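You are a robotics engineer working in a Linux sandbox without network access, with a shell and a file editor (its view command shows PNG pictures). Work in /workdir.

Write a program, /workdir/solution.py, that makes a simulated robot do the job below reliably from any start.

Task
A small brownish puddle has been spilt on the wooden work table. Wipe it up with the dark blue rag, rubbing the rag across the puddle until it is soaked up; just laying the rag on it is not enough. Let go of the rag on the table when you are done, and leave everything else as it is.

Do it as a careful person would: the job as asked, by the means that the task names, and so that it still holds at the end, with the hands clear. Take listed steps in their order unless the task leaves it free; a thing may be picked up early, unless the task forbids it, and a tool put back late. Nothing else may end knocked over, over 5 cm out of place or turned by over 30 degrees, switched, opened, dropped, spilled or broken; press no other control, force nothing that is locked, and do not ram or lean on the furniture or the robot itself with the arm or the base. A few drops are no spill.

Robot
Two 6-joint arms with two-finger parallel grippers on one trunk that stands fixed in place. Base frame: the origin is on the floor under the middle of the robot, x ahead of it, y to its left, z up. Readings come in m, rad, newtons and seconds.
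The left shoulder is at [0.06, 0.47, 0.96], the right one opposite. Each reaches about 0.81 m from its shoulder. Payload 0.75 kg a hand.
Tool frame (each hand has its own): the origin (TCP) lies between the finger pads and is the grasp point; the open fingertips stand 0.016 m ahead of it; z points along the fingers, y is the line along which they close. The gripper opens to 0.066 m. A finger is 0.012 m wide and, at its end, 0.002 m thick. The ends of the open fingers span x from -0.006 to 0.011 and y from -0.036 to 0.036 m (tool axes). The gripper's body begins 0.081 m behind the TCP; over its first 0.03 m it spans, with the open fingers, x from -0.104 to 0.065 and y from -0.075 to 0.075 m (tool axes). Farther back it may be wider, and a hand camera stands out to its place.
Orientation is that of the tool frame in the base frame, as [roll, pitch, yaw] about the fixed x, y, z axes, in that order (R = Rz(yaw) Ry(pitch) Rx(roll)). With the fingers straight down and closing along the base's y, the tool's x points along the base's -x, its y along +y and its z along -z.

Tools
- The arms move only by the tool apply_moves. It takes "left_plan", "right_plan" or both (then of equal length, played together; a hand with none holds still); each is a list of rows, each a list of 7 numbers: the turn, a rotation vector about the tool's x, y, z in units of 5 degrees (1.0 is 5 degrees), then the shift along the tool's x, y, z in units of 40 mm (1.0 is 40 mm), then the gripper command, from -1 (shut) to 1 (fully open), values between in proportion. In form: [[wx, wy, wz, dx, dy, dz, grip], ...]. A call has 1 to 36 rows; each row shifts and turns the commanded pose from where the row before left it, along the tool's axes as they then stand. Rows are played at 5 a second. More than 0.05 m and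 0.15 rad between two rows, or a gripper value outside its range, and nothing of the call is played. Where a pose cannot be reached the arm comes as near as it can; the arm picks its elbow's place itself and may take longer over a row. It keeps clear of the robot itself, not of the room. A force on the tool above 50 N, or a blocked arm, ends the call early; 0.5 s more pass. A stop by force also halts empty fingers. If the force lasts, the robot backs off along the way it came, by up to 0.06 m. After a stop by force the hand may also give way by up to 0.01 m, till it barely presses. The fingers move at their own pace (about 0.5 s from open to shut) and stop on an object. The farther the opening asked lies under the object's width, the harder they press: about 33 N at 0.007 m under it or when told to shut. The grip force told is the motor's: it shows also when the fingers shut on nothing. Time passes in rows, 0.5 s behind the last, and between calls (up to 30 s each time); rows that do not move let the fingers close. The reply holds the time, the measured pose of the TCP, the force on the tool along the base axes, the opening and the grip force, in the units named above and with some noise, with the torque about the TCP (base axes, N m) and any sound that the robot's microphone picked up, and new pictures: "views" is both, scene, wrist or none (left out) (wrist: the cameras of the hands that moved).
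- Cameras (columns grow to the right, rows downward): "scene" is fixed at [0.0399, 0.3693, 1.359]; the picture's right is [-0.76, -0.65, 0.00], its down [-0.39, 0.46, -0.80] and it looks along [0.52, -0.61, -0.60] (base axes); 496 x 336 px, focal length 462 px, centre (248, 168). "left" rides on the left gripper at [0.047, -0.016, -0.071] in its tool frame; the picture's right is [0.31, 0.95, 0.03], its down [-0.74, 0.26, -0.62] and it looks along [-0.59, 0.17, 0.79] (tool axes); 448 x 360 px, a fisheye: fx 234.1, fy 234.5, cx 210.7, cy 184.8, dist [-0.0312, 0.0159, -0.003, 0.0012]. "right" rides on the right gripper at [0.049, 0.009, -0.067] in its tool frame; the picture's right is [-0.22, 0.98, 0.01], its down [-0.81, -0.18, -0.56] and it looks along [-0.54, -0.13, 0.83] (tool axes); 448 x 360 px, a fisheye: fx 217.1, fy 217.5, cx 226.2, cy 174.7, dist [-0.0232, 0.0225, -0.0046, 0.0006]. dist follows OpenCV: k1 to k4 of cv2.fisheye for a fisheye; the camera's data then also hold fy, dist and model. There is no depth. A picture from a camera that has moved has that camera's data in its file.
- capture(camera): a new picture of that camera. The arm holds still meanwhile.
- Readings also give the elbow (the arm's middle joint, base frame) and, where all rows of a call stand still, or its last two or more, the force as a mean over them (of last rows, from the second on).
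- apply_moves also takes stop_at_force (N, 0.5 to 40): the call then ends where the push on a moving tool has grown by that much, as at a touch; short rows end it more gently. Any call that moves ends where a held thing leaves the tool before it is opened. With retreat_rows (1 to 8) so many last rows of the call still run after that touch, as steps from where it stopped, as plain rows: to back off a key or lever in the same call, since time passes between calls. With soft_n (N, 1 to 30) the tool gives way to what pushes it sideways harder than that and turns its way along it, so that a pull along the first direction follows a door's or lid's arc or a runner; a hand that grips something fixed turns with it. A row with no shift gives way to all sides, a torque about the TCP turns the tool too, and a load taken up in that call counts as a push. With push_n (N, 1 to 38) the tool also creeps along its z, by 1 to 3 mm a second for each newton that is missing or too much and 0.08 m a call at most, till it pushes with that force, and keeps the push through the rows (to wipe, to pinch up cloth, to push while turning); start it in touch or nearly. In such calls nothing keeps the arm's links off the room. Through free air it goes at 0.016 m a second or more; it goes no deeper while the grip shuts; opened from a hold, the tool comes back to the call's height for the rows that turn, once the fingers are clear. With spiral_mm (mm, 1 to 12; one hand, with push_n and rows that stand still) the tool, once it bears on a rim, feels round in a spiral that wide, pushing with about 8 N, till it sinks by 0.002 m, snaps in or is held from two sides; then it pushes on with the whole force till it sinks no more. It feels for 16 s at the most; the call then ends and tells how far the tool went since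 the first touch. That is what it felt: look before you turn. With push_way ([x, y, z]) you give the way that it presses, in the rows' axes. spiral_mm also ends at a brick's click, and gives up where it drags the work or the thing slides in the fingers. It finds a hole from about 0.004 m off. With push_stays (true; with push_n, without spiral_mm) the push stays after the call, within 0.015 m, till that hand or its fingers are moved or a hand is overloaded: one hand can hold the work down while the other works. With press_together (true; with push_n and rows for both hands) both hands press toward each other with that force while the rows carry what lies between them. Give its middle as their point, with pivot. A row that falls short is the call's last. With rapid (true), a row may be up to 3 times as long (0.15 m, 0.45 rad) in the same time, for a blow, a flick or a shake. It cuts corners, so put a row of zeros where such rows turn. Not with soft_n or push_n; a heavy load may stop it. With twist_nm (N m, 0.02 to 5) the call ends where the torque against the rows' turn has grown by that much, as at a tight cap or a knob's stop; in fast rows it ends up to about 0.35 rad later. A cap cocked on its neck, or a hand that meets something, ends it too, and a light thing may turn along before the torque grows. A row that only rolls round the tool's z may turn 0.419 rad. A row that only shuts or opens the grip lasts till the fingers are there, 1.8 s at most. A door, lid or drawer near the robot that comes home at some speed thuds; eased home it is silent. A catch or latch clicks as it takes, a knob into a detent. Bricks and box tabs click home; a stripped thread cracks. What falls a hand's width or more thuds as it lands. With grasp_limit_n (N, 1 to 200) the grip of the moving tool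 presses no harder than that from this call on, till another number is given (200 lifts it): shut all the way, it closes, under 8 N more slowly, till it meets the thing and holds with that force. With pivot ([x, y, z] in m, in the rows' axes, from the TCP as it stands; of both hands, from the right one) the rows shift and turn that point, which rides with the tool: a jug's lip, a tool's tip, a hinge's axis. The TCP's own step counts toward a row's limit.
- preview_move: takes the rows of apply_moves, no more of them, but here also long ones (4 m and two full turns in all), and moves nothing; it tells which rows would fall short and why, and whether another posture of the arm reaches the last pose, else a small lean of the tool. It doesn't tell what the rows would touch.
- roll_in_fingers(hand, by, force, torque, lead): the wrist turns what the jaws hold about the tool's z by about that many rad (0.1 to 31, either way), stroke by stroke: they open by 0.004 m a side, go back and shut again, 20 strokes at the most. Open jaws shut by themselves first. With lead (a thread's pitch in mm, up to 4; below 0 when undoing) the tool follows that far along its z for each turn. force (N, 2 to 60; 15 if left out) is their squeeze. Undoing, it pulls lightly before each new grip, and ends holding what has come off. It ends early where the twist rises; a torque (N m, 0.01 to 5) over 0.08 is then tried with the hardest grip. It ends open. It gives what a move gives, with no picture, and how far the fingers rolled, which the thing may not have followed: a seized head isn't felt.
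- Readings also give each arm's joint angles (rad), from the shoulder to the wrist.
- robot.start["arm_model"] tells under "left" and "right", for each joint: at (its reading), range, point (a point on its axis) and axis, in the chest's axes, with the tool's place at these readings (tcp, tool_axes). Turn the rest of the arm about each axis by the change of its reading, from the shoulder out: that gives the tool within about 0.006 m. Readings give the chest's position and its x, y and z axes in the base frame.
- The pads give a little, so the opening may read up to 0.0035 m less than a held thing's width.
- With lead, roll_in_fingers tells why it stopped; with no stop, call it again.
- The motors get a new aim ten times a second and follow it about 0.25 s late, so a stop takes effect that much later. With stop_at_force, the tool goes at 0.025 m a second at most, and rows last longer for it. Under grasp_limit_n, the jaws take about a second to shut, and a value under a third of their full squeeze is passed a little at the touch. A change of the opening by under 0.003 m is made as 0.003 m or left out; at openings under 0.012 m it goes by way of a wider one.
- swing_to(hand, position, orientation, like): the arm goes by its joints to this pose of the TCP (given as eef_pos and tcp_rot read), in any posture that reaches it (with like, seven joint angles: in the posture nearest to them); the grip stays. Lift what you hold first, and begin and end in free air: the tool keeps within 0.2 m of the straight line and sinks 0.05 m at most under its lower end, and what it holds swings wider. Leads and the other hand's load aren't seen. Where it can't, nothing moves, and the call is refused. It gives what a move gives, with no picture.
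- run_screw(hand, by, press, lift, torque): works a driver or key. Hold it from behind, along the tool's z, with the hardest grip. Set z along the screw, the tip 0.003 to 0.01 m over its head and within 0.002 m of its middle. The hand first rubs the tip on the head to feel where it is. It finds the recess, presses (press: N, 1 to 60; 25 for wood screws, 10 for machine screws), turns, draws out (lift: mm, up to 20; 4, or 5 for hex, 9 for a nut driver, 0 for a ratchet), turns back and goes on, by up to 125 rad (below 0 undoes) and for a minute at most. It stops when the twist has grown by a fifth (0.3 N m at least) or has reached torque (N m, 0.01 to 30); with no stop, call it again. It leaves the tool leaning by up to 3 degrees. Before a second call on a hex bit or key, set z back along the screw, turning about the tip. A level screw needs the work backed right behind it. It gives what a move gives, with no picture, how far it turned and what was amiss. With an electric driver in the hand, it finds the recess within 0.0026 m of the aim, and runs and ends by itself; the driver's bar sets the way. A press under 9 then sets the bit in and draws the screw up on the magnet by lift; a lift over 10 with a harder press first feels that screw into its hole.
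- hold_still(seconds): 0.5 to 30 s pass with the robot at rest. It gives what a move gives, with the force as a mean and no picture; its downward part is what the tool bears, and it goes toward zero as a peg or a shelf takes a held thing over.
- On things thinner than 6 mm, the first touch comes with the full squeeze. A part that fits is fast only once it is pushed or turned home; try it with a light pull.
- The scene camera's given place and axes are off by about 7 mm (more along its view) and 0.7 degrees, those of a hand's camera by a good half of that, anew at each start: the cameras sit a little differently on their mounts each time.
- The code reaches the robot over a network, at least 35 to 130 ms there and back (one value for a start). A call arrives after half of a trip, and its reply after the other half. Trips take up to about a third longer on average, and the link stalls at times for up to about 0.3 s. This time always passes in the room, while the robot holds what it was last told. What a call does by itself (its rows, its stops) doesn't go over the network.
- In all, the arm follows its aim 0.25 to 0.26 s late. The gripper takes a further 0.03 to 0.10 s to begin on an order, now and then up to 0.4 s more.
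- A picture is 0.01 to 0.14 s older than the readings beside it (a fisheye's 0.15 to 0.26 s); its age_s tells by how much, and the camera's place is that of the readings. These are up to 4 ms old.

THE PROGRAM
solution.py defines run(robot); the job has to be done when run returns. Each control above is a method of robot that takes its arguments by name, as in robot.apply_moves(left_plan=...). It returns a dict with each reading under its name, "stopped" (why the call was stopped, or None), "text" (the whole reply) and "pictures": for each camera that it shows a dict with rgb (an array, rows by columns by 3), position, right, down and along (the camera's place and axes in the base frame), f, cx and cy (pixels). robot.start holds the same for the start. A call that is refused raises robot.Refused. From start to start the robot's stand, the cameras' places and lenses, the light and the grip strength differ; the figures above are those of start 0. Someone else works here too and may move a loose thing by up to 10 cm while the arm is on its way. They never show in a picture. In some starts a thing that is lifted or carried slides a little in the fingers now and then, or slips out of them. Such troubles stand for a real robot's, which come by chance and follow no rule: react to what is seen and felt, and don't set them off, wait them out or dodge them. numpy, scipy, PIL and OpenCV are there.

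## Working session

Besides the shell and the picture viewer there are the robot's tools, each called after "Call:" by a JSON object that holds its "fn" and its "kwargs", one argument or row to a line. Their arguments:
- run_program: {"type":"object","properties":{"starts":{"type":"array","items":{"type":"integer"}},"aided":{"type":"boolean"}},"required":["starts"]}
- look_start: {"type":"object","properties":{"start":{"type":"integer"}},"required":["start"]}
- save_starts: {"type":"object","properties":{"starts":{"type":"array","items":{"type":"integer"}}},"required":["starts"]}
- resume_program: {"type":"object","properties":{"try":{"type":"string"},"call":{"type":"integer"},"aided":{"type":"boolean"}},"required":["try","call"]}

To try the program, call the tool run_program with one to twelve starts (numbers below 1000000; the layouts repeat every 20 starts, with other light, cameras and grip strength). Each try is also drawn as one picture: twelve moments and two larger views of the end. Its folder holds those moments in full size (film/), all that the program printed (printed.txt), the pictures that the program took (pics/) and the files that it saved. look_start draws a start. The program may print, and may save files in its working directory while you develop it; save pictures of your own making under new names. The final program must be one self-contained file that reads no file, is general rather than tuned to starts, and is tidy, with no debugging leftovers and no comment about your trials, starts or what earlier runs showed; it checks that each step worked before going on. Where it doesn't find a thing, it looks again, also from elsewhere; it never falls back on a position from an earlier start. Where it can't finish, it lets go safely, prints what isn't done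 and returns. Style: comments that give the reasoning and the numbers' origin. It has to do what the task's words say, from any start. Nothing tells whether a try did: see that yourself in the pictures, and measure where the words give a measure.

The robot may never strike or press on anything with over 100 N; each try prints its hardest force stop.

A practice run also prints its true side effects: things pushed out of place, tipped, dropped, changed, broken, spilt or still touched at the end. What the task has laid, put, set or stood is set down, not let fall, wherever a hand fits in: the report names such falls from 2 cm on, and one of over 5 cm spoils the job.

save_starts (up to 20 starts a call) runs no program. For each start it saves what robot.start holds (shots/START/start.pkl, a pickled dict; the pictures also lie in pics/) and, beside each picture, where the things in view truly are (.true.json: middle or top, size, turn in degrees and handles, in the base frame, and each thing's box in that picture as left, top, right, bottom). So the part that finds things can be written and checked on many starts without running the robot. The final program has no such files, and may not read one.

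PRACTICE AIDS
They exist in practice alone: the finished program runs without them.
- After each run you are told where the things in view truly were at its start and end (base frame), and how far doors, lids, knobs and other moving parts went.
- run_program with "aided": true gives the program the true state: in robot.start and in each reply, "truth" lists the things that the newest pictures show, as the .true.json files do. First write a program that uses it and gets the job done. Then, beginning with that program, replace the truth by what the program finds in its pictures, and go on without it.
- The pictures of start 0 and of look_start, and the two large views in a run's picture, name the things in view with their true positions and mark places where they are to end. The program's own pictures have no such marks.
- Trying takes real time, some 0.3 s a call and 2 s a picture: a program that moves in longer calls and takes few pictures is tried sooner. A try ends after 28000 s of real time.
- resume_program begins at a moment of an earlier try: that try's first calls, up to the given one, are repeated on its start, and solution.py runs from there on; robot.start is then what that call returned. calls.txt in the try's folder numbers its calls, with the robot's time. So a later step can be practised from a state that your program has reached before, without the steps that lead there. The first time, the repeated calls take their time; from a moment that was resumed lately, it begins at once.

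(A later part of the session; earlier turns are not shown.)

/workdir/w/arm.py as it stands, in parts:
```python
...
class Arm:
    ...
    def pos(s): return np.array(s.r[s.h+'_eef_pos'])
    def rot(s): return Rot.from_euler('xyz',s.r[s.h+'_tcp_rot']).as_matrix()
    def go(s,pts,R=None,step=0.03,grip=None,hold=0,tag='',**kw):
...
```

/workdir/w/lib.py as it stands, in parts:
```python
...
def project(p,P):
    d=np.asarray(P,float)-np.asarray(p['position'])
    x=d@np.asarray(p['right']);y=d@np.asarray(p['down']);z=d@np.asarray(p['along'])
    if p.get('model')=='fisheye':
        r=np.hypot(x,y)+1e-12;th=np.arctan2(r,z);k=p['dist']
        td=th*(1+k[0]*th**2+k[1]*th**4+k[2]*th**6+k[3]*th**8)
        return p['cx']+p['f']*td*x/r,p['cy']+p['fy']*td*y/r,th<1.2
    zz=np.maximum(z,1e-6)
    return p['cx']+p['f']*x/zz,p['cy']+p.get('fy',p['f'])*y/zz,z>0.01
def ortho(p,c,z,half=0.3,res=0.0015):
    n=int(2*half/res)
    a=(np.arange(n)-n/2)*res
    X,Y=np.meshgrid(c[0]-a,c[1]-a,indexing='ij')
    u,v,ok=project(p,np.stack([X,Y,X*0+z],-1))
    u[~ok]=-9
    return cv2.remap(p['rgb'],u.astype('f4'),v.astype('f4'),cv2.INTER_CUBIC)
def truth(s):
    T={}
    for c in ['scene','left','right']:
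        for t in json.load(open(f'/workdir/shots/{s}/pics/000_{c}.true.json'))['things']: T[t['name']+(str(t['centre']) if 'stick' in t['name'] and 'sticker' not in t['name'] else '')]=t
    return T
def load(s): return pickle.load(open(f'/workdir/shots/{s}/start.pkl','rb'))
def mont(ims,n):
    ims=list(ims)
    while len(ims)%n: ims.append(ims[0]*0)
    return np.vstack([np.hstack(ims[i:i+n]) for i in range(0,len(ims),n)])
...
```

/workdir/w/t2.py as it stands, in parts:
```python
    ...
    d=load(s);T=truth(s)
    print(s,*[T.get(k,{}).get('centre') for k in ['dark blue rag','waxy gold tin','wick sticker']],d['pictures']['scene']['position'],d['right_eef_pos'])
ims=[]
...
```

View /workdir/w/o.png

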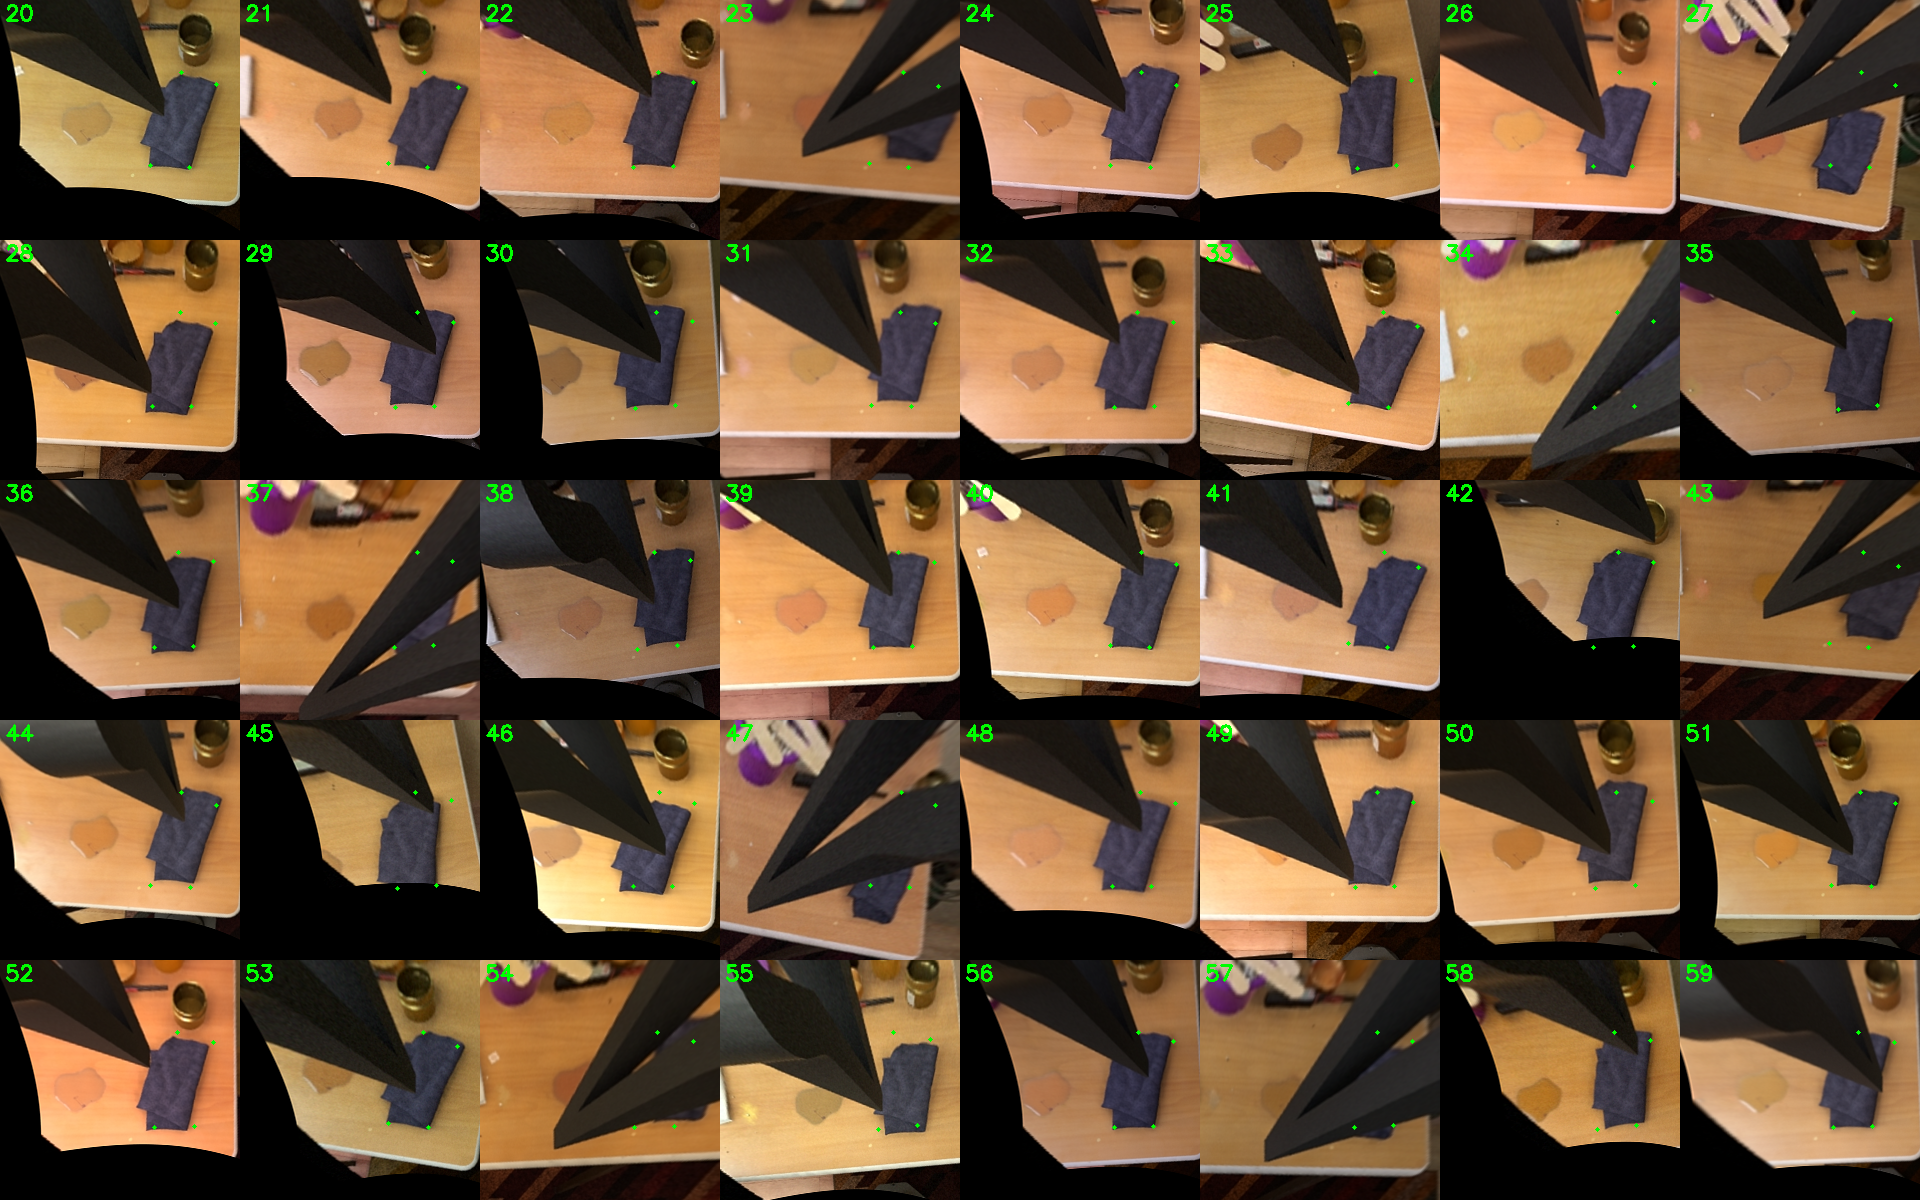

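```bash
cd /workdir/w; cat > t3.py <<'E'
from lib import *
np.set_printoptions(precision=2,suppress=True,linewidth=200)
rows=[];hr=[]
def samp(p,P,k=3):
    u,v,ok=project(p,P)
    u=int(u);v=int(v);H,W=p['rgb'].shape[:2]
    if not(k<=u<W-k and k<=v<H-k): return np.full(3,np.nan)
    return np.median(p['rgb'][v-k:v+k+1,u-k:u+k+1].reshape(-1,3),0)
def f(c): c=np.log(c+4);return [c.mean(),c[2]-c[1],c[0]-c[1],c[2]-(c[0]+c[1])/2]
for s in range(80):
    d=load(s);T=truth(s);r=np.array(T['dark blue rag']['centre'])
    p=d['pictures']['scene']
    rows.append(f(samp(p,r+[-0.03,0,0]))+f(samp(p,r+[-0.06,0.11,0])))
    p=d['pictures']['right']
    if r[1]>-0.4:
        t=np.array(d['right_eef_pos'])
        hr.append(f(samp(p,r+[-0.05,0,0]))+f(samp(p,r+[-0.06,0.11,0]))+f(samp(p,t+[0,0.04,0.015]))+f(samp(p,t+[0,-0.04,0.015])))
print(np.nanpercentile(rows,[0,5,50,95,100],axis=0))
print(np.nanpercentile(hr,[0,5,50,95,100],axis=0))
# camera mounts in the tool frame
from scipy.spatial.transform import Rotation as Rot
for h in ['left','right']:
    o=[]
    for s in range(80):
        d=load(s);p=d['pictures'][h];R=Rot.from_euler('xyz',d[h+'_tcp_rot']).as_matrix()
        o.append([*(R.T@(p['position']-d[h+'_eef_pos'])*100),*(R.T@p['along']),*(R.T@p['right']),p['f'],p['cy']])
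    print(np.percentile(o,[0,5,50,95,100],axis=0))
ims=[]
for s in range(20,80):
    d=load(s);T=truth(s);r=T['dark blue rag']['centre']
    c=(r[0]+0.0,r[1]+0.10)
    im=ortho(d['pictures']['scene'],c,r[2]-0.007,0.2,0.002)[:,:,::-1].copy()
    for q in T['dark blue rag']['corners']:
        cv2.circle(im,(int(100-(q[1]-c[1])/.002),int(100-(q[0]-c[0])/.002)),2,(0,255,0),-1)
    cv2.putText(im,str(s),(5,20),0,0.7,(0,255,0),2)
    ims.append(im)
cv2.imwrite('/workdir/w/o.png',mont(ims,10))
E
python3 t3.py
```

```text
[[ 3.79  0.11 -0.17  0.08  4.69 -0.66  0.1  -0.82]
 [ 3.88  0.15 -0.01  0.12  4.77 -0.58  0.15 -0.73]
 [ 4.16  0.23  0.05  0.21  5.05 -0.41  0.27 -0.53]
 [ 4.48  0.31  0.14  0.29  5.27 -0.2   0.37 -0.29]
 [ 4.62  0.33  0.18  0.36  5.34 -0.04  0.41 -0.15]]
[[ 3.84  0.12 -0.05  0.1   3.66 -0.67  0.02 -0.85  2.72 -0.39 -0.05 -0.53  2.89 -0.35 -0.05 -0.39]
 [ 4.04  0.16 -0.03  0.12  4.77 -0.57  0.19 -0.73  2.9  -0.35  0.   -0.45  2.95 -0.15 -0.04 -0.2 ]
 [ 4.3   0.23  0.06  0.19  5.02 -0.45  0.3  -0.59  3.19 -0.16  0.11 -0.25  3.31 -0.08  0.07 -0.12]
 [ 4.48  0.31  0.14  0.3   5.17 -0.28  0.37 -0.43  3.44  0.05  0.24  0.04  3.98  0.04  0.17  0.02]
 [ 4.57  0.34  0.19  0.31  5.24 -0.11  0.41 -0.12  3.56  0.1   0.28  0.08  4.31  0.08  0.23  0.08]]
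[[  4.41  -1.96  -7.32  -0.64   0.08   0.75   0.15   0.93  -0.11 218.6  169.2 ]
 [  4.71  -1.83  -7.25  -0.63   0.09   0.76   0.17   0.94  -0.08 221.8  171.3 ]
 [  5.17  -1.39  -6.9   -0.58   0.16   0.8    0.26   0.97   0.   234.95 179.9 ]
 [  5.69  -0.78  -6.7   -0.51   0.21   0.85   0.34   0.99   0.08 250.44 187.03]
 [  5.91  -0.73  -6.67  -0.49   0.23   0.85   0.37   0.99   0.09 254.9  190.8 ]]
[[  4.35   0.55  -7.2   -0.65  -0.23   0.75  -0.36   0.93  -0.09 217.1  169.2 ]
 [  4.58   0.61  -7.17  -0.63  -0.21   0.76  -0.32   0.95  -0.07 219.76 170.66]
 [  5.06   1.31  -6.83  -0.58  -0.15   0.8   -0.23   0.97   0.01 234.8  179.5 ]
 [  5.61   1.88  -6.59  -0.52  -0.1    0.85  -0.17   0.99   0.09 250.35 186.85]
 [  5.72   1.91  -6.58  -0.5   -0.08   0.85  -0.15   0.99   0.1  255.4  190.8 ]]
```

View /workdir/w/o.png

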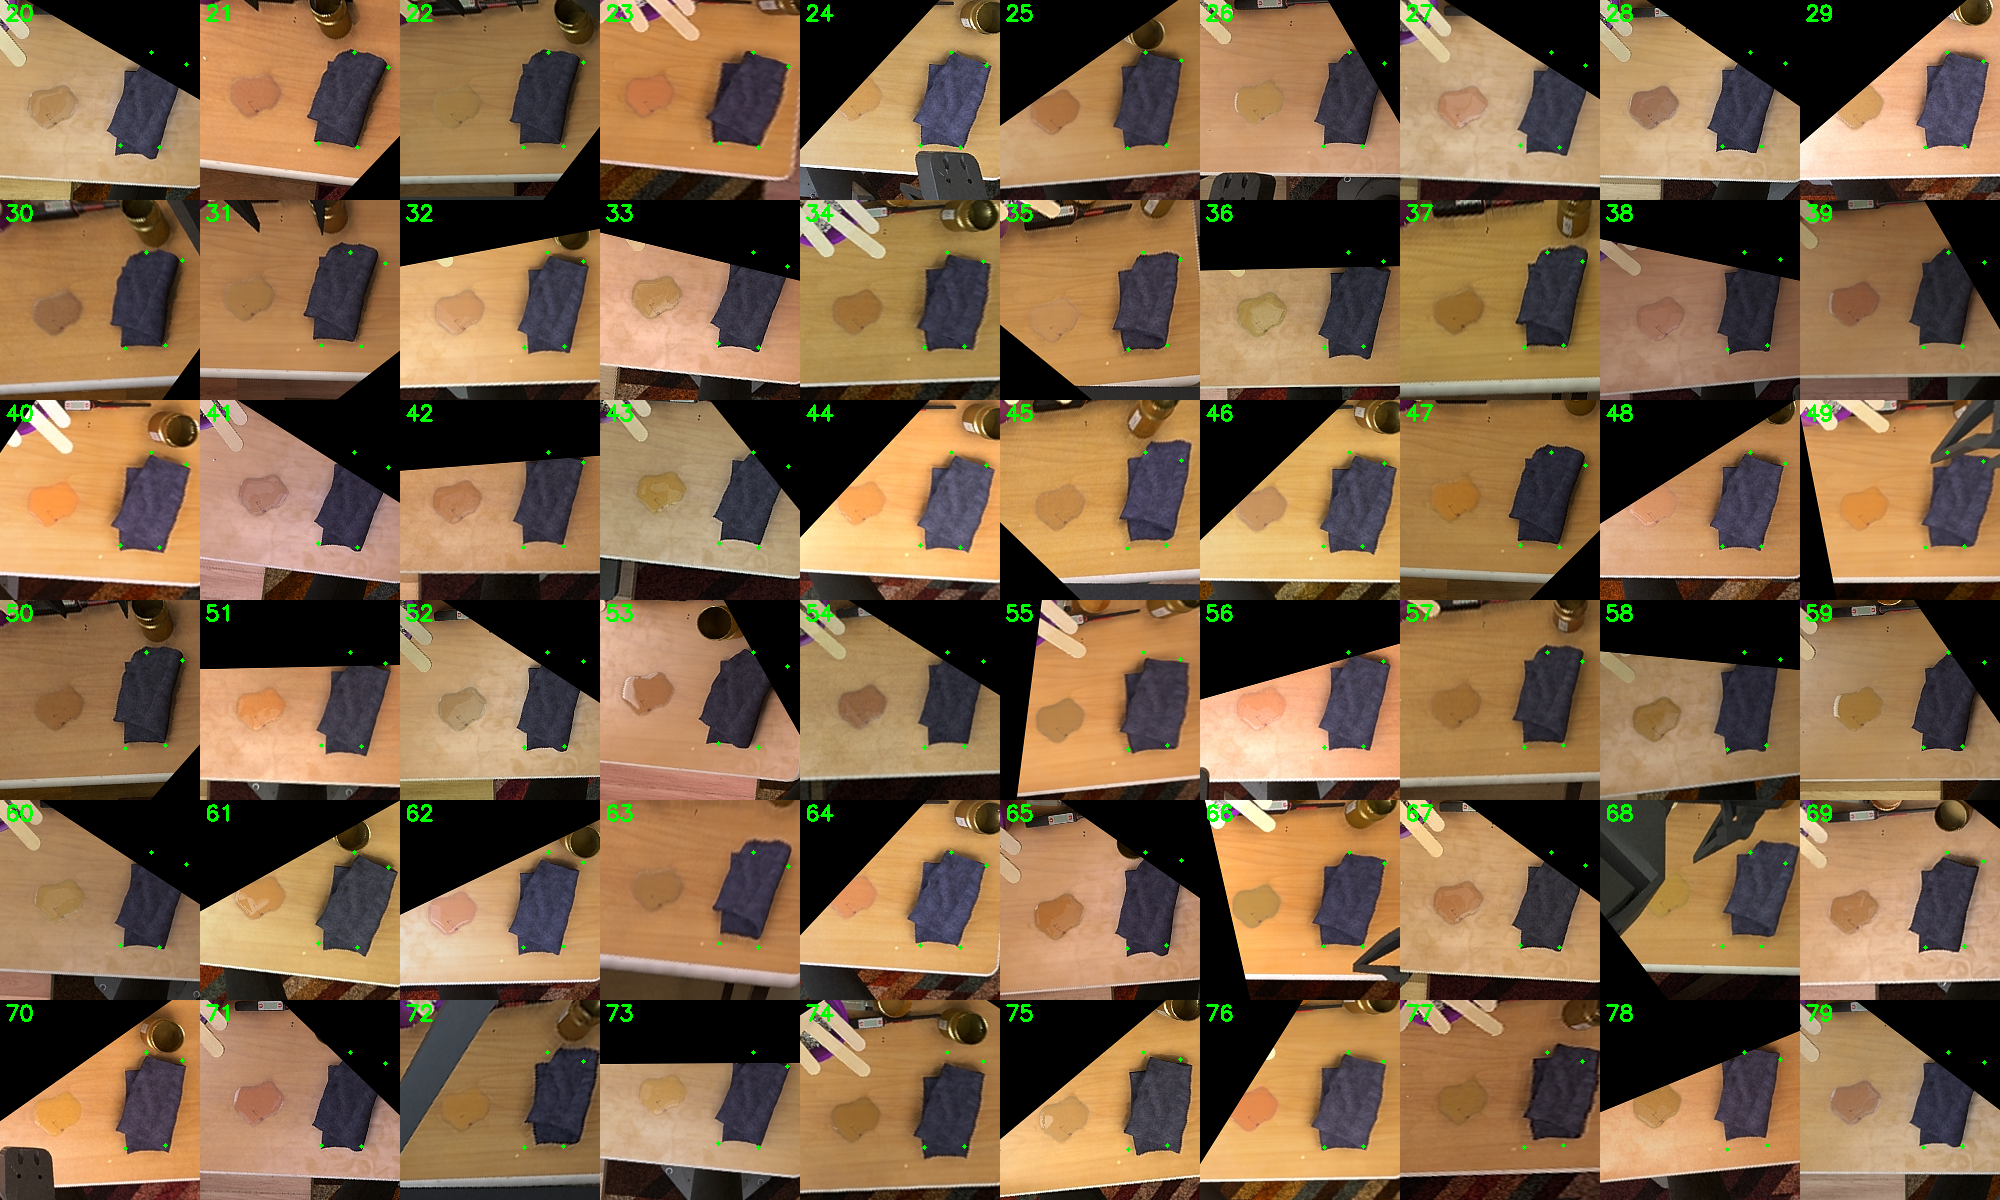

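```bash
cd /workdir/w; cat > vis.py <<'E'
import cv2
import numpy as np
from scipy import ndimage

CELL = 0.002                      # m a map cell: about one camera pixel on the table
GRID = np.stack(np.meshgrid(np.arange(0.20, 0.90, CELL), np.arange(-1.15, 1.15, CELL),
                            indexing="ij"), axis=-1)


def project(picture, points):
    """Pixel column and row of base-frame points, and whether the picture holds them."""
    rays = points - np.asarray(picture["position"])
    x, y, z = (rays @ np.asarray(picture[axis]) for axis in ("right", "down", "along"))
    off_axis = np.hypot(x, y) + 1e-9
    angle = np.arctan2(off_axis, z)
    if picture.get("model") == "fisheye":
        bend = sum(k * angle ** (2 * i + 2) for i, k in enumerate(picture["dist"]))
        scale = angle * (1 + bend) / off_axis
    else:
        scale = 1 / np.maximum(z, 1e-3)
    column = picture["cx"] + picture["f"] * scale * x
    row = picture["cy"] + picture.get("fy", picture["f"]) * scale * y
    height, width = picture["rgb"].shape[:2]
    inside = (angle < 1.0) & (column > 1) & (column < width - 2) & (row > 1) & (row < height - 2)
    return column, row, inside


def disc(radius):
    n = 2 * int(round(radius / CELL)) + 1
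    return cv2.getStructuringElement(cv2.MORPH_ELLIPSE, (n, n))


def grow(mask, radius):
    return cv2.dilate(mask.astype(np.uint8), disc(radius)) > 0


def shrink(mask, radius):
    return cv2.erode(mask.astype(np.uint8), disc(radius)) > 0


def blur(image, sigma):
    return cv2.GaussianBlur(image.astype(np.float32), (0, 0), sigma / CELL)


def area(mask):
    return mask.sum() * CELL ** 2


def middle(mask):
    return GRID[mask].mean(axis=0)


def blobs(mask, least_area):
    count, labels, stats, _ = cv2.connectedComponentsWithStats(mask.astype(np.uint8), connectivity=4)
    return [labels == i for i in range(1, count) if stats[i, cv2.CC_STAT_AREA] * CELL ** 2 >= least_area]


def cell_of(points):
    index = np.rint((np.asarray(points) - GRID[0, 0]) / CELL).astype(int)
    index = np.clip(index, 0, np.array(GRID.shape[:2]) - 1)
    return index[..., 0], index[..., 1]


class TopView:
    def __init__(self, picture, table_z):
        self.camera = np.asarray(picture["position"])
        self.height = self.camera[2] - table_z
        self.on_hand = picture.get("model") == "fisheye"
        column, row, self.seen = project(picture, np.dstack([GRID, np.full(GRID.shape[:2], table_z)]))
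        self.rgb = cv2.remap(np.asarray(picture["rgb"], np.float32), column.astype(np.float32),
                        row.astype(np.float32), cv2.INTER_LINEAR, borderMode=cv2.BORDER_REPLICATE)
        self.colour = np.log(self.rgb + 4)
        red, green, blue = np.moveaxis(blur(self.colour, 0.002), -1, 0)
        self.light = (red + green + blue) / 3
        self.redness, self.blueness = red - green, blue - green
        warm = self.seen & (self.redness > 0.03) & (red - blue > 0.2) & (self.light > 4.2)
        self.wood = warm
        self.wood_light = 5.0
        if area(warm) > 0.005:
            self.wood_light = np.median(self.light[warm])
            self.wood = warm & (abs(self.light - self.wood_light) < 0.45) & (red - blue > 0.45 * np.median((red - blue)[warm]))

    def error_at(self, point):
        """Expected error (m)."""
        slant = (self.height ** 2 + np.sum((point - self.camera[:2]) ** 2)) / self.height
        return 0.004 + 0.06 * slant if self.on_hand else np.hypot(0.008, 0.012 * slant)

    def rag(self):
        dark = self.seen & (self.light < self.wood_light - 0.3) & (self.light > self.wood_light - 1.7)
        cloth = dark & (self.blueness > 0.06) & (self.redness < 0.3) & (self.blueness < 0.6)
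        best = None
        for blob in blobs(grow(shrink(cloth, 0.006), 0.006), 0.002):
            level = np.percentile(self.blueness[blob], 75)
            blob &= blur(self.blueness, 0.003) > level - 0.13
            for part in blobs(grow(shrink(ndimage.binary_fill_holes(blob), 0.006), 0.008), 0.002):
                border = grow(part, 0.016) & ~grow(part, 0.010)
                on_wood = self.wood[border].mean()
                score = on_wood * min(area(part), 0.02)
                if on_wood > 0.3 and area(part) < 0.05 and (best is None or score > best[0]):
                    best = (score, part, on_wood)
        return best

    def edges(self, ways):
        top = shrink(grow(self.wood, 0.006), 0.012) & shrink(self.seen, 0.004)
        if area(top) < 0.01:
            return top, None
        smooth = blur(self.colour, 0.002)
        slope_x, slope_y = np.gradient(smooth, axis=(0, 1))
        slope_x, slope_y = slope_x[top], slope_y[top]
        maps = []
        for way in ways:
            slope = way[0] * slope_x + way[1] * slope_y
            slope -= np.median(slope, axis=0)
            plain = np.ones(len(slope), bool)
            for _ in range(3):
                weight = np.linalg.inv(np.cov(slope[plain].T) + 2e-7 * np.eye(3))
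                strength = np.sqrt(np.sum(slope @ weight * slope, axis=1))
                plain = strength < np.percentile(strength, 85)
            edge = np.zeros(top.shape, np.float32)
            edge[top] = np.clip(np.log(strength / np.median(strength) / 1.4 + 1e-6) / np.log(3), 0, 1.3)
            maps.append(edge)
        return top, maps

    def puddle(self):
        angles = np.arange(32) * np.pi / 16
        ways = np.column_stack([np.cos(angles), np.sin(angles)])
        top, maps = self.edges(ways[:16])
        if maps is None:
            return None
        self.maps = maps
        radii = np.arange(0.022, 0.075, CELL)
        lattice = np.zeros_like(top)
        lattice[::5, ::5] = True
        centres = GRID[lattice & shrink(top, 0.012)]
        if not len(centres):
            return None
        rings = np.stack([maps[i % 16][cell_of(centres[:, None] + radii[:, None] * way)]
                          for i, way in enumerate(ways)])
        # twice round
        jump = np.abs(np.subtract.outer(np.arange(len(radii)), np.arange(len(radii))))
        cost = np.where(jump <= 4, 0.03 * jump ** 2, 99).astype(np.float32)
        likely = np.argsort(-(rings.max(axis=2) - rings.mean(axis=2)).mean(axis=0))[:150]
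        centres, rings = centres[likely], rings[:, likely]
        total, came_from = np.zeros(rings.shape[1:], np.float32), []
        for ring in np.concatenate([rings, rings]):
            options = total[:, None, :] - cost
            came_from.append(options.argmax(axis=2))
            total = options.max(axis=2) + ring
        at, every, path = total.argmax(axis=1), np.arange(len(centres)), []
        for step in came_from[::-1]:
            path.append(at)
            at = step[every, at]
        path = np.roll(np.array(path[::-1])[16:48], 16, axis=0)
        on_rim = np.take_along_axis(rings, path[..., None], axis=2)[..., 0]
        scores = (on_rim - cost[path, np.roll(path, 1, axis=0)].clip(0, 3) - np.median(rings, axis=2)).mean(axis=0)
        k = scores.argmax()
        outline = centres[k] + radii[path[:, k], None] * ways
        mask = np.zeros(top.shape, np.uint8)
        cv2.fillPoly(mask, [np.column_stack(cell_of(outline)[::-1]).astype(np.int32)], 1)
        return scores[k], mask > 0, top[cell_of(outline)].mean()
E
cat > ev.py <<'E'
import sys,time
from lib import load,truth,mont
from vis import *
import pickle
from multiprocessing import Pool
def job(s):
    cv2.setNumThreads(1)
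    d=load(s);T=truth(s);r=np.array(T['dark blue rag']['centre'])
    out={}
    for c in ['scene','left','right']:
        t=time.time()
        v=TopView(d['pictures'][c],0.74)
        g=v.rag();p=v.puddle()
        im=(v.rgb*v.seen[...,None]).astype('u1')[:,:,::-1].copy()
        for m,col in [(v.wood,(255,255,255)),(g and g[1],(0,255,0)),(p and p[1],(255,0,0))]:
            if m is not None: cv2.drawContours(im,cv2.findContours(m.astype('u1'),cv2.RETR_LIST,cv2.CHAIN_APPROX_NONE)[0],-1,col,1)
        cv2.imwrite(f'ev/{s}_{c}.png',im[::-1,::-1])
        out[c]=dict(rag=g and (middle(g[1])-r[:2],area(g[1]),g[2]),pud=p and (middle(p[1])-r[:2],area(p[1]),p[0],p[2]),t=time.time()-t)
    return out
if __name__=='__main__':
    res=Pool(2).map(job,range(80));pickle.dump(res,open('ev.pkl','wb'))
    for s,o in enumerate(res):
        l=f'{s:2d} '
        for c in o:
            g=o[c]['rag'];l+='| '+('%3d %3d %.1f '%(np.linalg.norm(g[0])*1000,g[1]*1e4,g[2]) if g else ' '*12)
        for c in o:
            p=o[c]['pud'];l+='| '+('%s %3d %.2f %.1f '%('ok' if np.linalg.norm(p[0]-[-0.01,0.18])<0.07 else 'XX',p[1]*1e4,p[2],p[3]) if p else ' '*16)
        print(l)
    print(res[0]['scene']['t'])
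E
mkdir -p ev; time OMP_NUM_THREADS=1 python3 ev.py
```

```text
 0 |             |  10 165 0.7 |  16 139 0.8 | ok  48 1.19 1.0 | XX  41 1.02 1.0 | XX  25 1.18 1.0 
 1 |             |  24 176 0.7 |   6 174 1.0 | ok  45 1.08 1.0 | ok  53 1.10 1.0 | XX  28 1.23 1.0 
 2 |  16 163 0.8 |  16 133 0.5 |  12 159 0.9 | ok  64 1.13 1.0 | ok  55 1.21 1.0 | XX  28 1.19 1.0 
 3 |  14 174 0.9 |             |  47 184 0.7 | XX  23 1.26 1.0 | XX  42 1.04 1.0 | XX  32 0.96 1.0 
 4 |  19 180 1.0 |   9 180 0.6 |   7 166 0.9 | ok  56 1.12 0.9 | ok  56 1.22 1.0 | XX  36 1.24 1.0 
 5 |  23 165 0.8 |  79  46 0.5 |  21 172 0.6 | ok  59 1.15 1.0 | ok  61 1.12 1.0 | XX  57 0.88 1.0 
 6 |  67  52 0.4 |  36  93 0.6 |  24 159 0.9 | XX  35 1.08 1.0 | ok  57 1.08 1.0 | XX  34 1.22 1.0 
 7 |  18 173 0.8 |             |  60 144 1.0 | XX  25 1.13 1.0 | XX 131 0.86 1.0 | ok  53 1.01 1.0 
 8 |  14 161 0.8 |  16 178 0.6 |  58  85 0.7 | ok  55 1.18 1.0 | XX  23 1.08 1.0 | ok  60 1.16 1.0 
 9 |  14 143 0.8 |   4 152 0.5 |   5 153 0.8 | ok  55 1.18 1.0 | ok  53 1.12 1.0 | XX  33 1.25 1.0 
10 |  27 162 0.8 |  37 147 0.5 |   7 115 0.7 | ok  52 1.21 1.0 | ok  63 1.12 1.0 | ok  64 1.02 1.0 
11 |   8 170 0.7 |  28 135 0.6 |  20 182 0.9 | XX  46 0.93 1.0 | XX  17 1.15 1.0 | XX  42 1.00 1.0 
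12 |  63  44 0.5 |  55  74 0.4 |  12 178 0.9 | ok  46 1.09 1.0 | ok  66 1.05 1.0 | XX  47 1.02 1.0 
13 |  44  83 0.7 |  21 155 0.9 |   9 144 0.8 | XX  36 1.09 1.0 | XX  17 1.02 1.0 | XX  35 1.19 1.0 
14 |  16 172 0.7 |             |             | XX  29 1.05 1.0 | XX 142 1.02 1.0 | ok  78 1.15 1.0 
15 |  11 152 0.8 |   8 162 0.9 |             | ok  46 1.23 1.0 | ok  51 1.00 1.0 | XX  29 1.18 1.0 
16 |  33  55 0.5 |  33 168 0.7 |   5 167 0.9 | ok  54 1.19 1.0 | ok  48 1.18 1.0 | XX  29 1.16 1.0 
17 |  25 180 0.9 |             |             | ok  66 1.15 1.0 | XX  19 0.84 1.0 | ok  62 1.16 1.0 
18 |  15 144 0.9 |  36 209 0.9 |  11 138 0.8 | ok  57 1.09 1.0 | ok  64 1.18 1.0 | XX  38 0.84 1.0 
19 |  13 124 0.7 |  17 166 0.6 |  13 153 0.9 | ok  52 1.17 1.0 | XX  17 1.09 1.0 | ok  52 1.22 1.0 
20 |  26 159 0.8 |  12 163 0.7 |             | ok  45 1.03 1.0 | XX  19 1.17 1.0 | XX  33 1.13 1.0 
21 |  13 178 0.7 |  21 178 0.5 |  54  41 0.4 | ok  69 1.07 1.0 | ok  60 1.05 0.9 | XX  31 1.20 1.0 
22 |  12 166 0.7 |  22 185 0.6 |   0 160 0.9 | XX  36 1.04 1.0 | XX  19 1.16 1.0 | XX  28 1.19 1.0 
23 |   7 183 1.0 | 1107  59 0.4 |  57  78 0.6 | ok  64 1.13 1.0 | XX 111 0.88 1.0 | ok  26 1.07 1.0 
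24 |             |   2 174 0.7 |  64  55 0.4 | XX  18 0.80 0.9 | ok  49 0.88 0.9 | XX  40 1.21 1.0 
25 |   2 173 0.9 |             |  21 160 0.9 | ok  52 1.11 1.0 | ok  63 1.08 1.0 | XX  30 1.15 1.0 
26 |   6 159 0.8 |  24 109 0.7 |  23 147 0.8 | ok  56 1.21 1.0 | ok  47 1.11 1.0 | XX  29 1.18 1.0 
27 |  27 151 0.8 | 1227 338 0.3 |  59 149 0.8 | XX  20 1.12 1.0 | XX  16 0.91 0.8 | XX  16 1.05 1.0 
28 |  24 145 0.8 |  40 142 0.6 |  18 152 0.9 | ok  58 1.14 1.0 | ok  63 1.18 1.0 | XX  24 1.27 1.0 
29 |             |   5 183 0.7 |  33 100 0.6 | XX  32 0.56 1.0 | ok  60 1.11 1.0 | XX  26 1.17 1.0 
30 |  20 173 0.6 |  60 225 0.5 |  16 139 0.7 | ok  65 1.11 1.0 | ok  70 1.03 0.9 | XX  30 1.00 1.0 
31 |  30 182 0.8 |  15 181 0.6 |  21 170 0.8 | XX  19 1.19 1.0 | ok  56 1.12 1.0 | ok  48 1.06 1.0 
32 |  14 176 0.8 |             |  18 172 0.9 | ok  64 1.13 1.0 | XX  22 1.12 1.0 | ok  72 1.11 1.0 
33 |  12 156 0.7 |  29 114 0.7 |   9 151 0.9 | ok  60 1.16 1.0 | ok  50 1.06 0.9 | XX  26 1.22 1.0 
34 |  19 183 1.0 | 1131 385 0.3 |             | ok  61 1.07 1.0 | XX 155 0.92 1.0 | ok  71 0.89 1.0 
35 |  85  28 0.6 |  12 170 0.8 |  13 157 0.9 | ok  61 1.13 1.0 | ok  65 1.06 1.0 | XX  22 1.24 1.0 
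36 |  20 173 0.7 |  44 132 0.7 |  15 138 0.8 | ok  62 1.13 1.0 | ok  47 1.10 1.0 | XX  29 1.20 1.0 
37 |  17 180 0.8 |             |             | ok  57 1.01 1.0 | XX  40 0.94 1.0 | XX  16 1.00 1.0 
38 |  19 155 0.8 | 782 333 0.3 |  15 151 0.8 | ok  55 1.06 1.0 | ok  69 1.16 1.0 | ok  54 0.96 1.0 
39 |  12 156 0.7 |  22 146 0.7 |  12 141 0.8 | ok  57 1.13 1.0 | ok  53 1.18 1.0 | ok  64 1.18 1.0 
40 |   5 173 1.0 |  57  63 0.6 |   7 158 0.9 | XX  66 1.04 1.0 | ok  51 1.16 1.0 | ok  51 1.16 1.0 
41 |  20 142 0.7 |  34 119 0.6 |  11 167 1.0 | ok  55 1.07 1.0 | ok  61 1.11 1.0 | XX  30 1.11 1.0 
42 |   6 159 0.7 |  20 186 0.8 |  17 150 0.7 | ok  62 1.12 1.0 | ok  63 1.20 1.0 | XX  64 0.98 1.0 
43 |   8 150 0.8 |             |  55 137 0.6 | ok  38 0.98 1.0 | XX  78 0.96 1.0 | XX  18 0.98 1.0 
44 |  49  47 0.5 |  11 175 0.9 |  60  45 0.3 | ok  53 1.05 1.0 | ok  48 1.09 1.0 | XX  32 1.17 1.0 
45 |  52  29 0.6 |  33 165 0.7 |   9  91 0.4 | ok  68 1.07 1.0 | ok  67 1.12 1.0 | XX  67 0.79 1.0 
46 |  14 138 0.8 |  12 188 1.0 |  66  79 0.7 | ok  53 1.03 1.0 | ok  62 1.22 1.0 | XX  30 1.15 1.0 
47 |  24 180 0.7 |             | 806 421 0.4 | ok  54 1.12 1.0 | XX  23 0.88 1.0 | XX  16 1.01 0.9 
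48 |  30  93 0.6 |  31 113 0.3 |  25 119 0.7 | XX  49 0.76 1.0 | ok  56 0.96 0.8 | XX  29 1.14 1.0 
49 |   7 158 0.9 |  18 171 0.6 |   8 166 0.8 | ok  49 1.17 1.0 | ok  51 1.15 1.0 | XX  44 1.14 1.0 
50 |  18 180 0.7 |  47 138 0.3 |  24 128 0.6 | ok  59 1.10 1.0 | XX  36 1.01 1.0 | ok  55 1.18 1.0 
51 |  17 172 0.8 |  31 150 0.6 |  12 154 0.8 | ok  54 1.12 1.0 | ok  45 1.10 1.0 | ok  41 1.21 1.0 
52 |  24 147 0.8 |  46  45 0.4 |             | ok  64 1.19 1.0 | ok  71 1.17 1.0 | XX  30 0.99 1.0 
53 |  22 165 0.7 |  11 121 0.6 |  10 141 0.8 | ok  58 1.14 1.0 | ok  62 1.08 1.0 | XX  37 1.22 1.0 
54 |   9 136 0.7 |             |             | XX  28 0.97 1.0 | XX  26 0.95 1.0 | XX  16 0.99 1.0 
55 |  40  56 0.6 |  16 172 0.7 |  23 147 0.9 | XX  33 1.07 1.0 | ok  59 1.23 1.0 | XX  31 1.14 1.0 
56 |   9 175 0.8 |             |  12 121 0.7 | ok  55 1.02 1.0 | ok  56 0.94 0.8 | XX  40 1.02 1.0 
57 |  18 172 0.8 |             |             | XX  18 1.21 1.0 | XX  23 0.96 1.0 | XX  59 1.00 1.0 
58 |  15 158 0.8 |  37 199 1.0 |  22  66 0.4 | ok  59 1.20 1.0 | ok  55 1.20 1.0 | XX  57 0.78 1.0 
59 |  10 153 0.7 |  17 166 1.0 |  49  80 0.7 | XX  16 1.20 1.0 | ok  48 1.11 1.0 | ok  48 1.13 1.0 
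60 |  16 134 0.7 |   5 169 0.8 |  20 129 0.8 | ok  53 1.12 1.0 | XX  20 1.03 1.0 | XX  26 1.19 1.0 
61 |  15 188 0.9 |  26 174 0.5 |  16 137 0.7 | ok  39 1.01 1.0 | ok  49 0.97 0.9 | XX  29 0.95 1.0 
62 |  19 166 0.9 |  14 181 0.8 |   7 171 0.9 | ok  58 1.15 1.0 | ok  60 1.22 1.0 | XX  28 1.21 1.0 
63 |  39 179 1.0 |             |  46 161 0.6 | XX  21 1.03 1.0 | XX  98 0.93 1.0 | XX  16 1.01 1.0 
64 |  41  55 0.4 |  11 166 0.7 |   8 167 0.8 | XX  33 0.91 1.0 | ok  60 1.23 1.0 | XX  41 1.27 1.0 
65 |  21 167 0.8 |  48 126 0.5 |  24 154 0.8 | ok  61 1.14 1.0 | ok  56 1.11 1.0 | XX  27 1.16 1.0 
66 |  54  49 0.5 |  51  62 0.6 |  30 149 0.9 | XX  37 1.09 1.0 | ok  64 1.17 1.0 | XX  29 1.20 1.0 
67 |  19 146 0.8 | 1337 418 0.4 |             | XX  23 0.95 1.0 | XX  18 0.95 1.0 | ok  60 1.14 1.0 
68 |             |  24 198 0.8 |  16 143 0.8 | XX  23 1.10 1.0 | ok  52 1.08 1.0 | XX  26 1.24 1.0 
69 |  12 162 0.9 |   6 169 0.5 |   8 131 0.8 | ok  56 1.07 1.0 | ok  54 1.16 1.0 | XX  33 1.23 1.0 
70 |  12 176 0.9 |             |  26 138 0.7 | ok  53 1.25 1.0 | ok  67 1.17 1.0 | ok  56 1.10 1.0 
71 |  22 150 0.8 |  51  95 0.6 |  19 178 1.0 | ok  55 1.11 1.0 | ok  55 1.26 1.0 | XX  40 1.06 1.0 
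72 |  35 186 1.0 |             |  19 163 0.8 | ok  51 1.08 1.0 | XX  23 1.09 1.0 | ok  59 1.17 1.0 
73 |   2 148 0.7 |  45  55 0.6 |  42  86 0.7 | ok  48 1.13 1.0 | XX  28 1.12 1.0 | XX  31 1.23 1.0 
74 |  26 170 0.8 |             |             | XX  19 1.10 1.0 | XX 133 1.00 1.0 | ok  63 0.91 1.0 
75 |  12 174 1.0 |  14 164 0.9 |  16 166 0.9 | ok  56 1.02 1.0 | ok  63 1.18 1.0 | XX  35 1.06 1.0 
76 |  45  50 0.5 |  22 156 0.7 |   2 155 0.9 | XX  22 0.97 1.0 | ok  52 1.22 1.0 | XX  29 1.23 1.0 
77 |  38 191 1.0 | 561  94 0.4 |             | XX  16 1.00 1.0 | XX  45 0.87 1.0 | ok  60 1.14 1.0 
78 |  14 161 0.7 |  27 184 0.6 |  23 112 0.6 | ok  58 0.94 0.8 | ok  61 1.18 1.0 | ok  54 1.18 1.0 
79 |  16 133 0.7 |  30 146 0.8 |  12 152 0.9 | ok  56 1.10 1.0 | ok  53 1.17 1.0 | XX  36 1.18 1.0 
0.5542120933532715
real	0m41.782s
user	1m21.011s
sys	0m1.226s
```

```bash
cd /workdir/w; cat > sh.py <<'E'
import sys,cv2
from lib import mont
ims=[]
for a in sys.argv[1:]:
    im=cv2.imread(f'ev/{a}.png')[:,100:1100];cv2.putText(im,a,(5,20),0,0.7,(0,255,0),2);ims.append(im)
cv2.imwrite('o.png',cv2.resize(mont(ims,2),None,fx=.85,fy=.85,interpolation=cv2.INTER_AREA))
E
python3 sh.py 0_scene 1_right 3_scene 8_left 38_left 44_scene 22_scene 57_scene
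```

```text
(no output)
```

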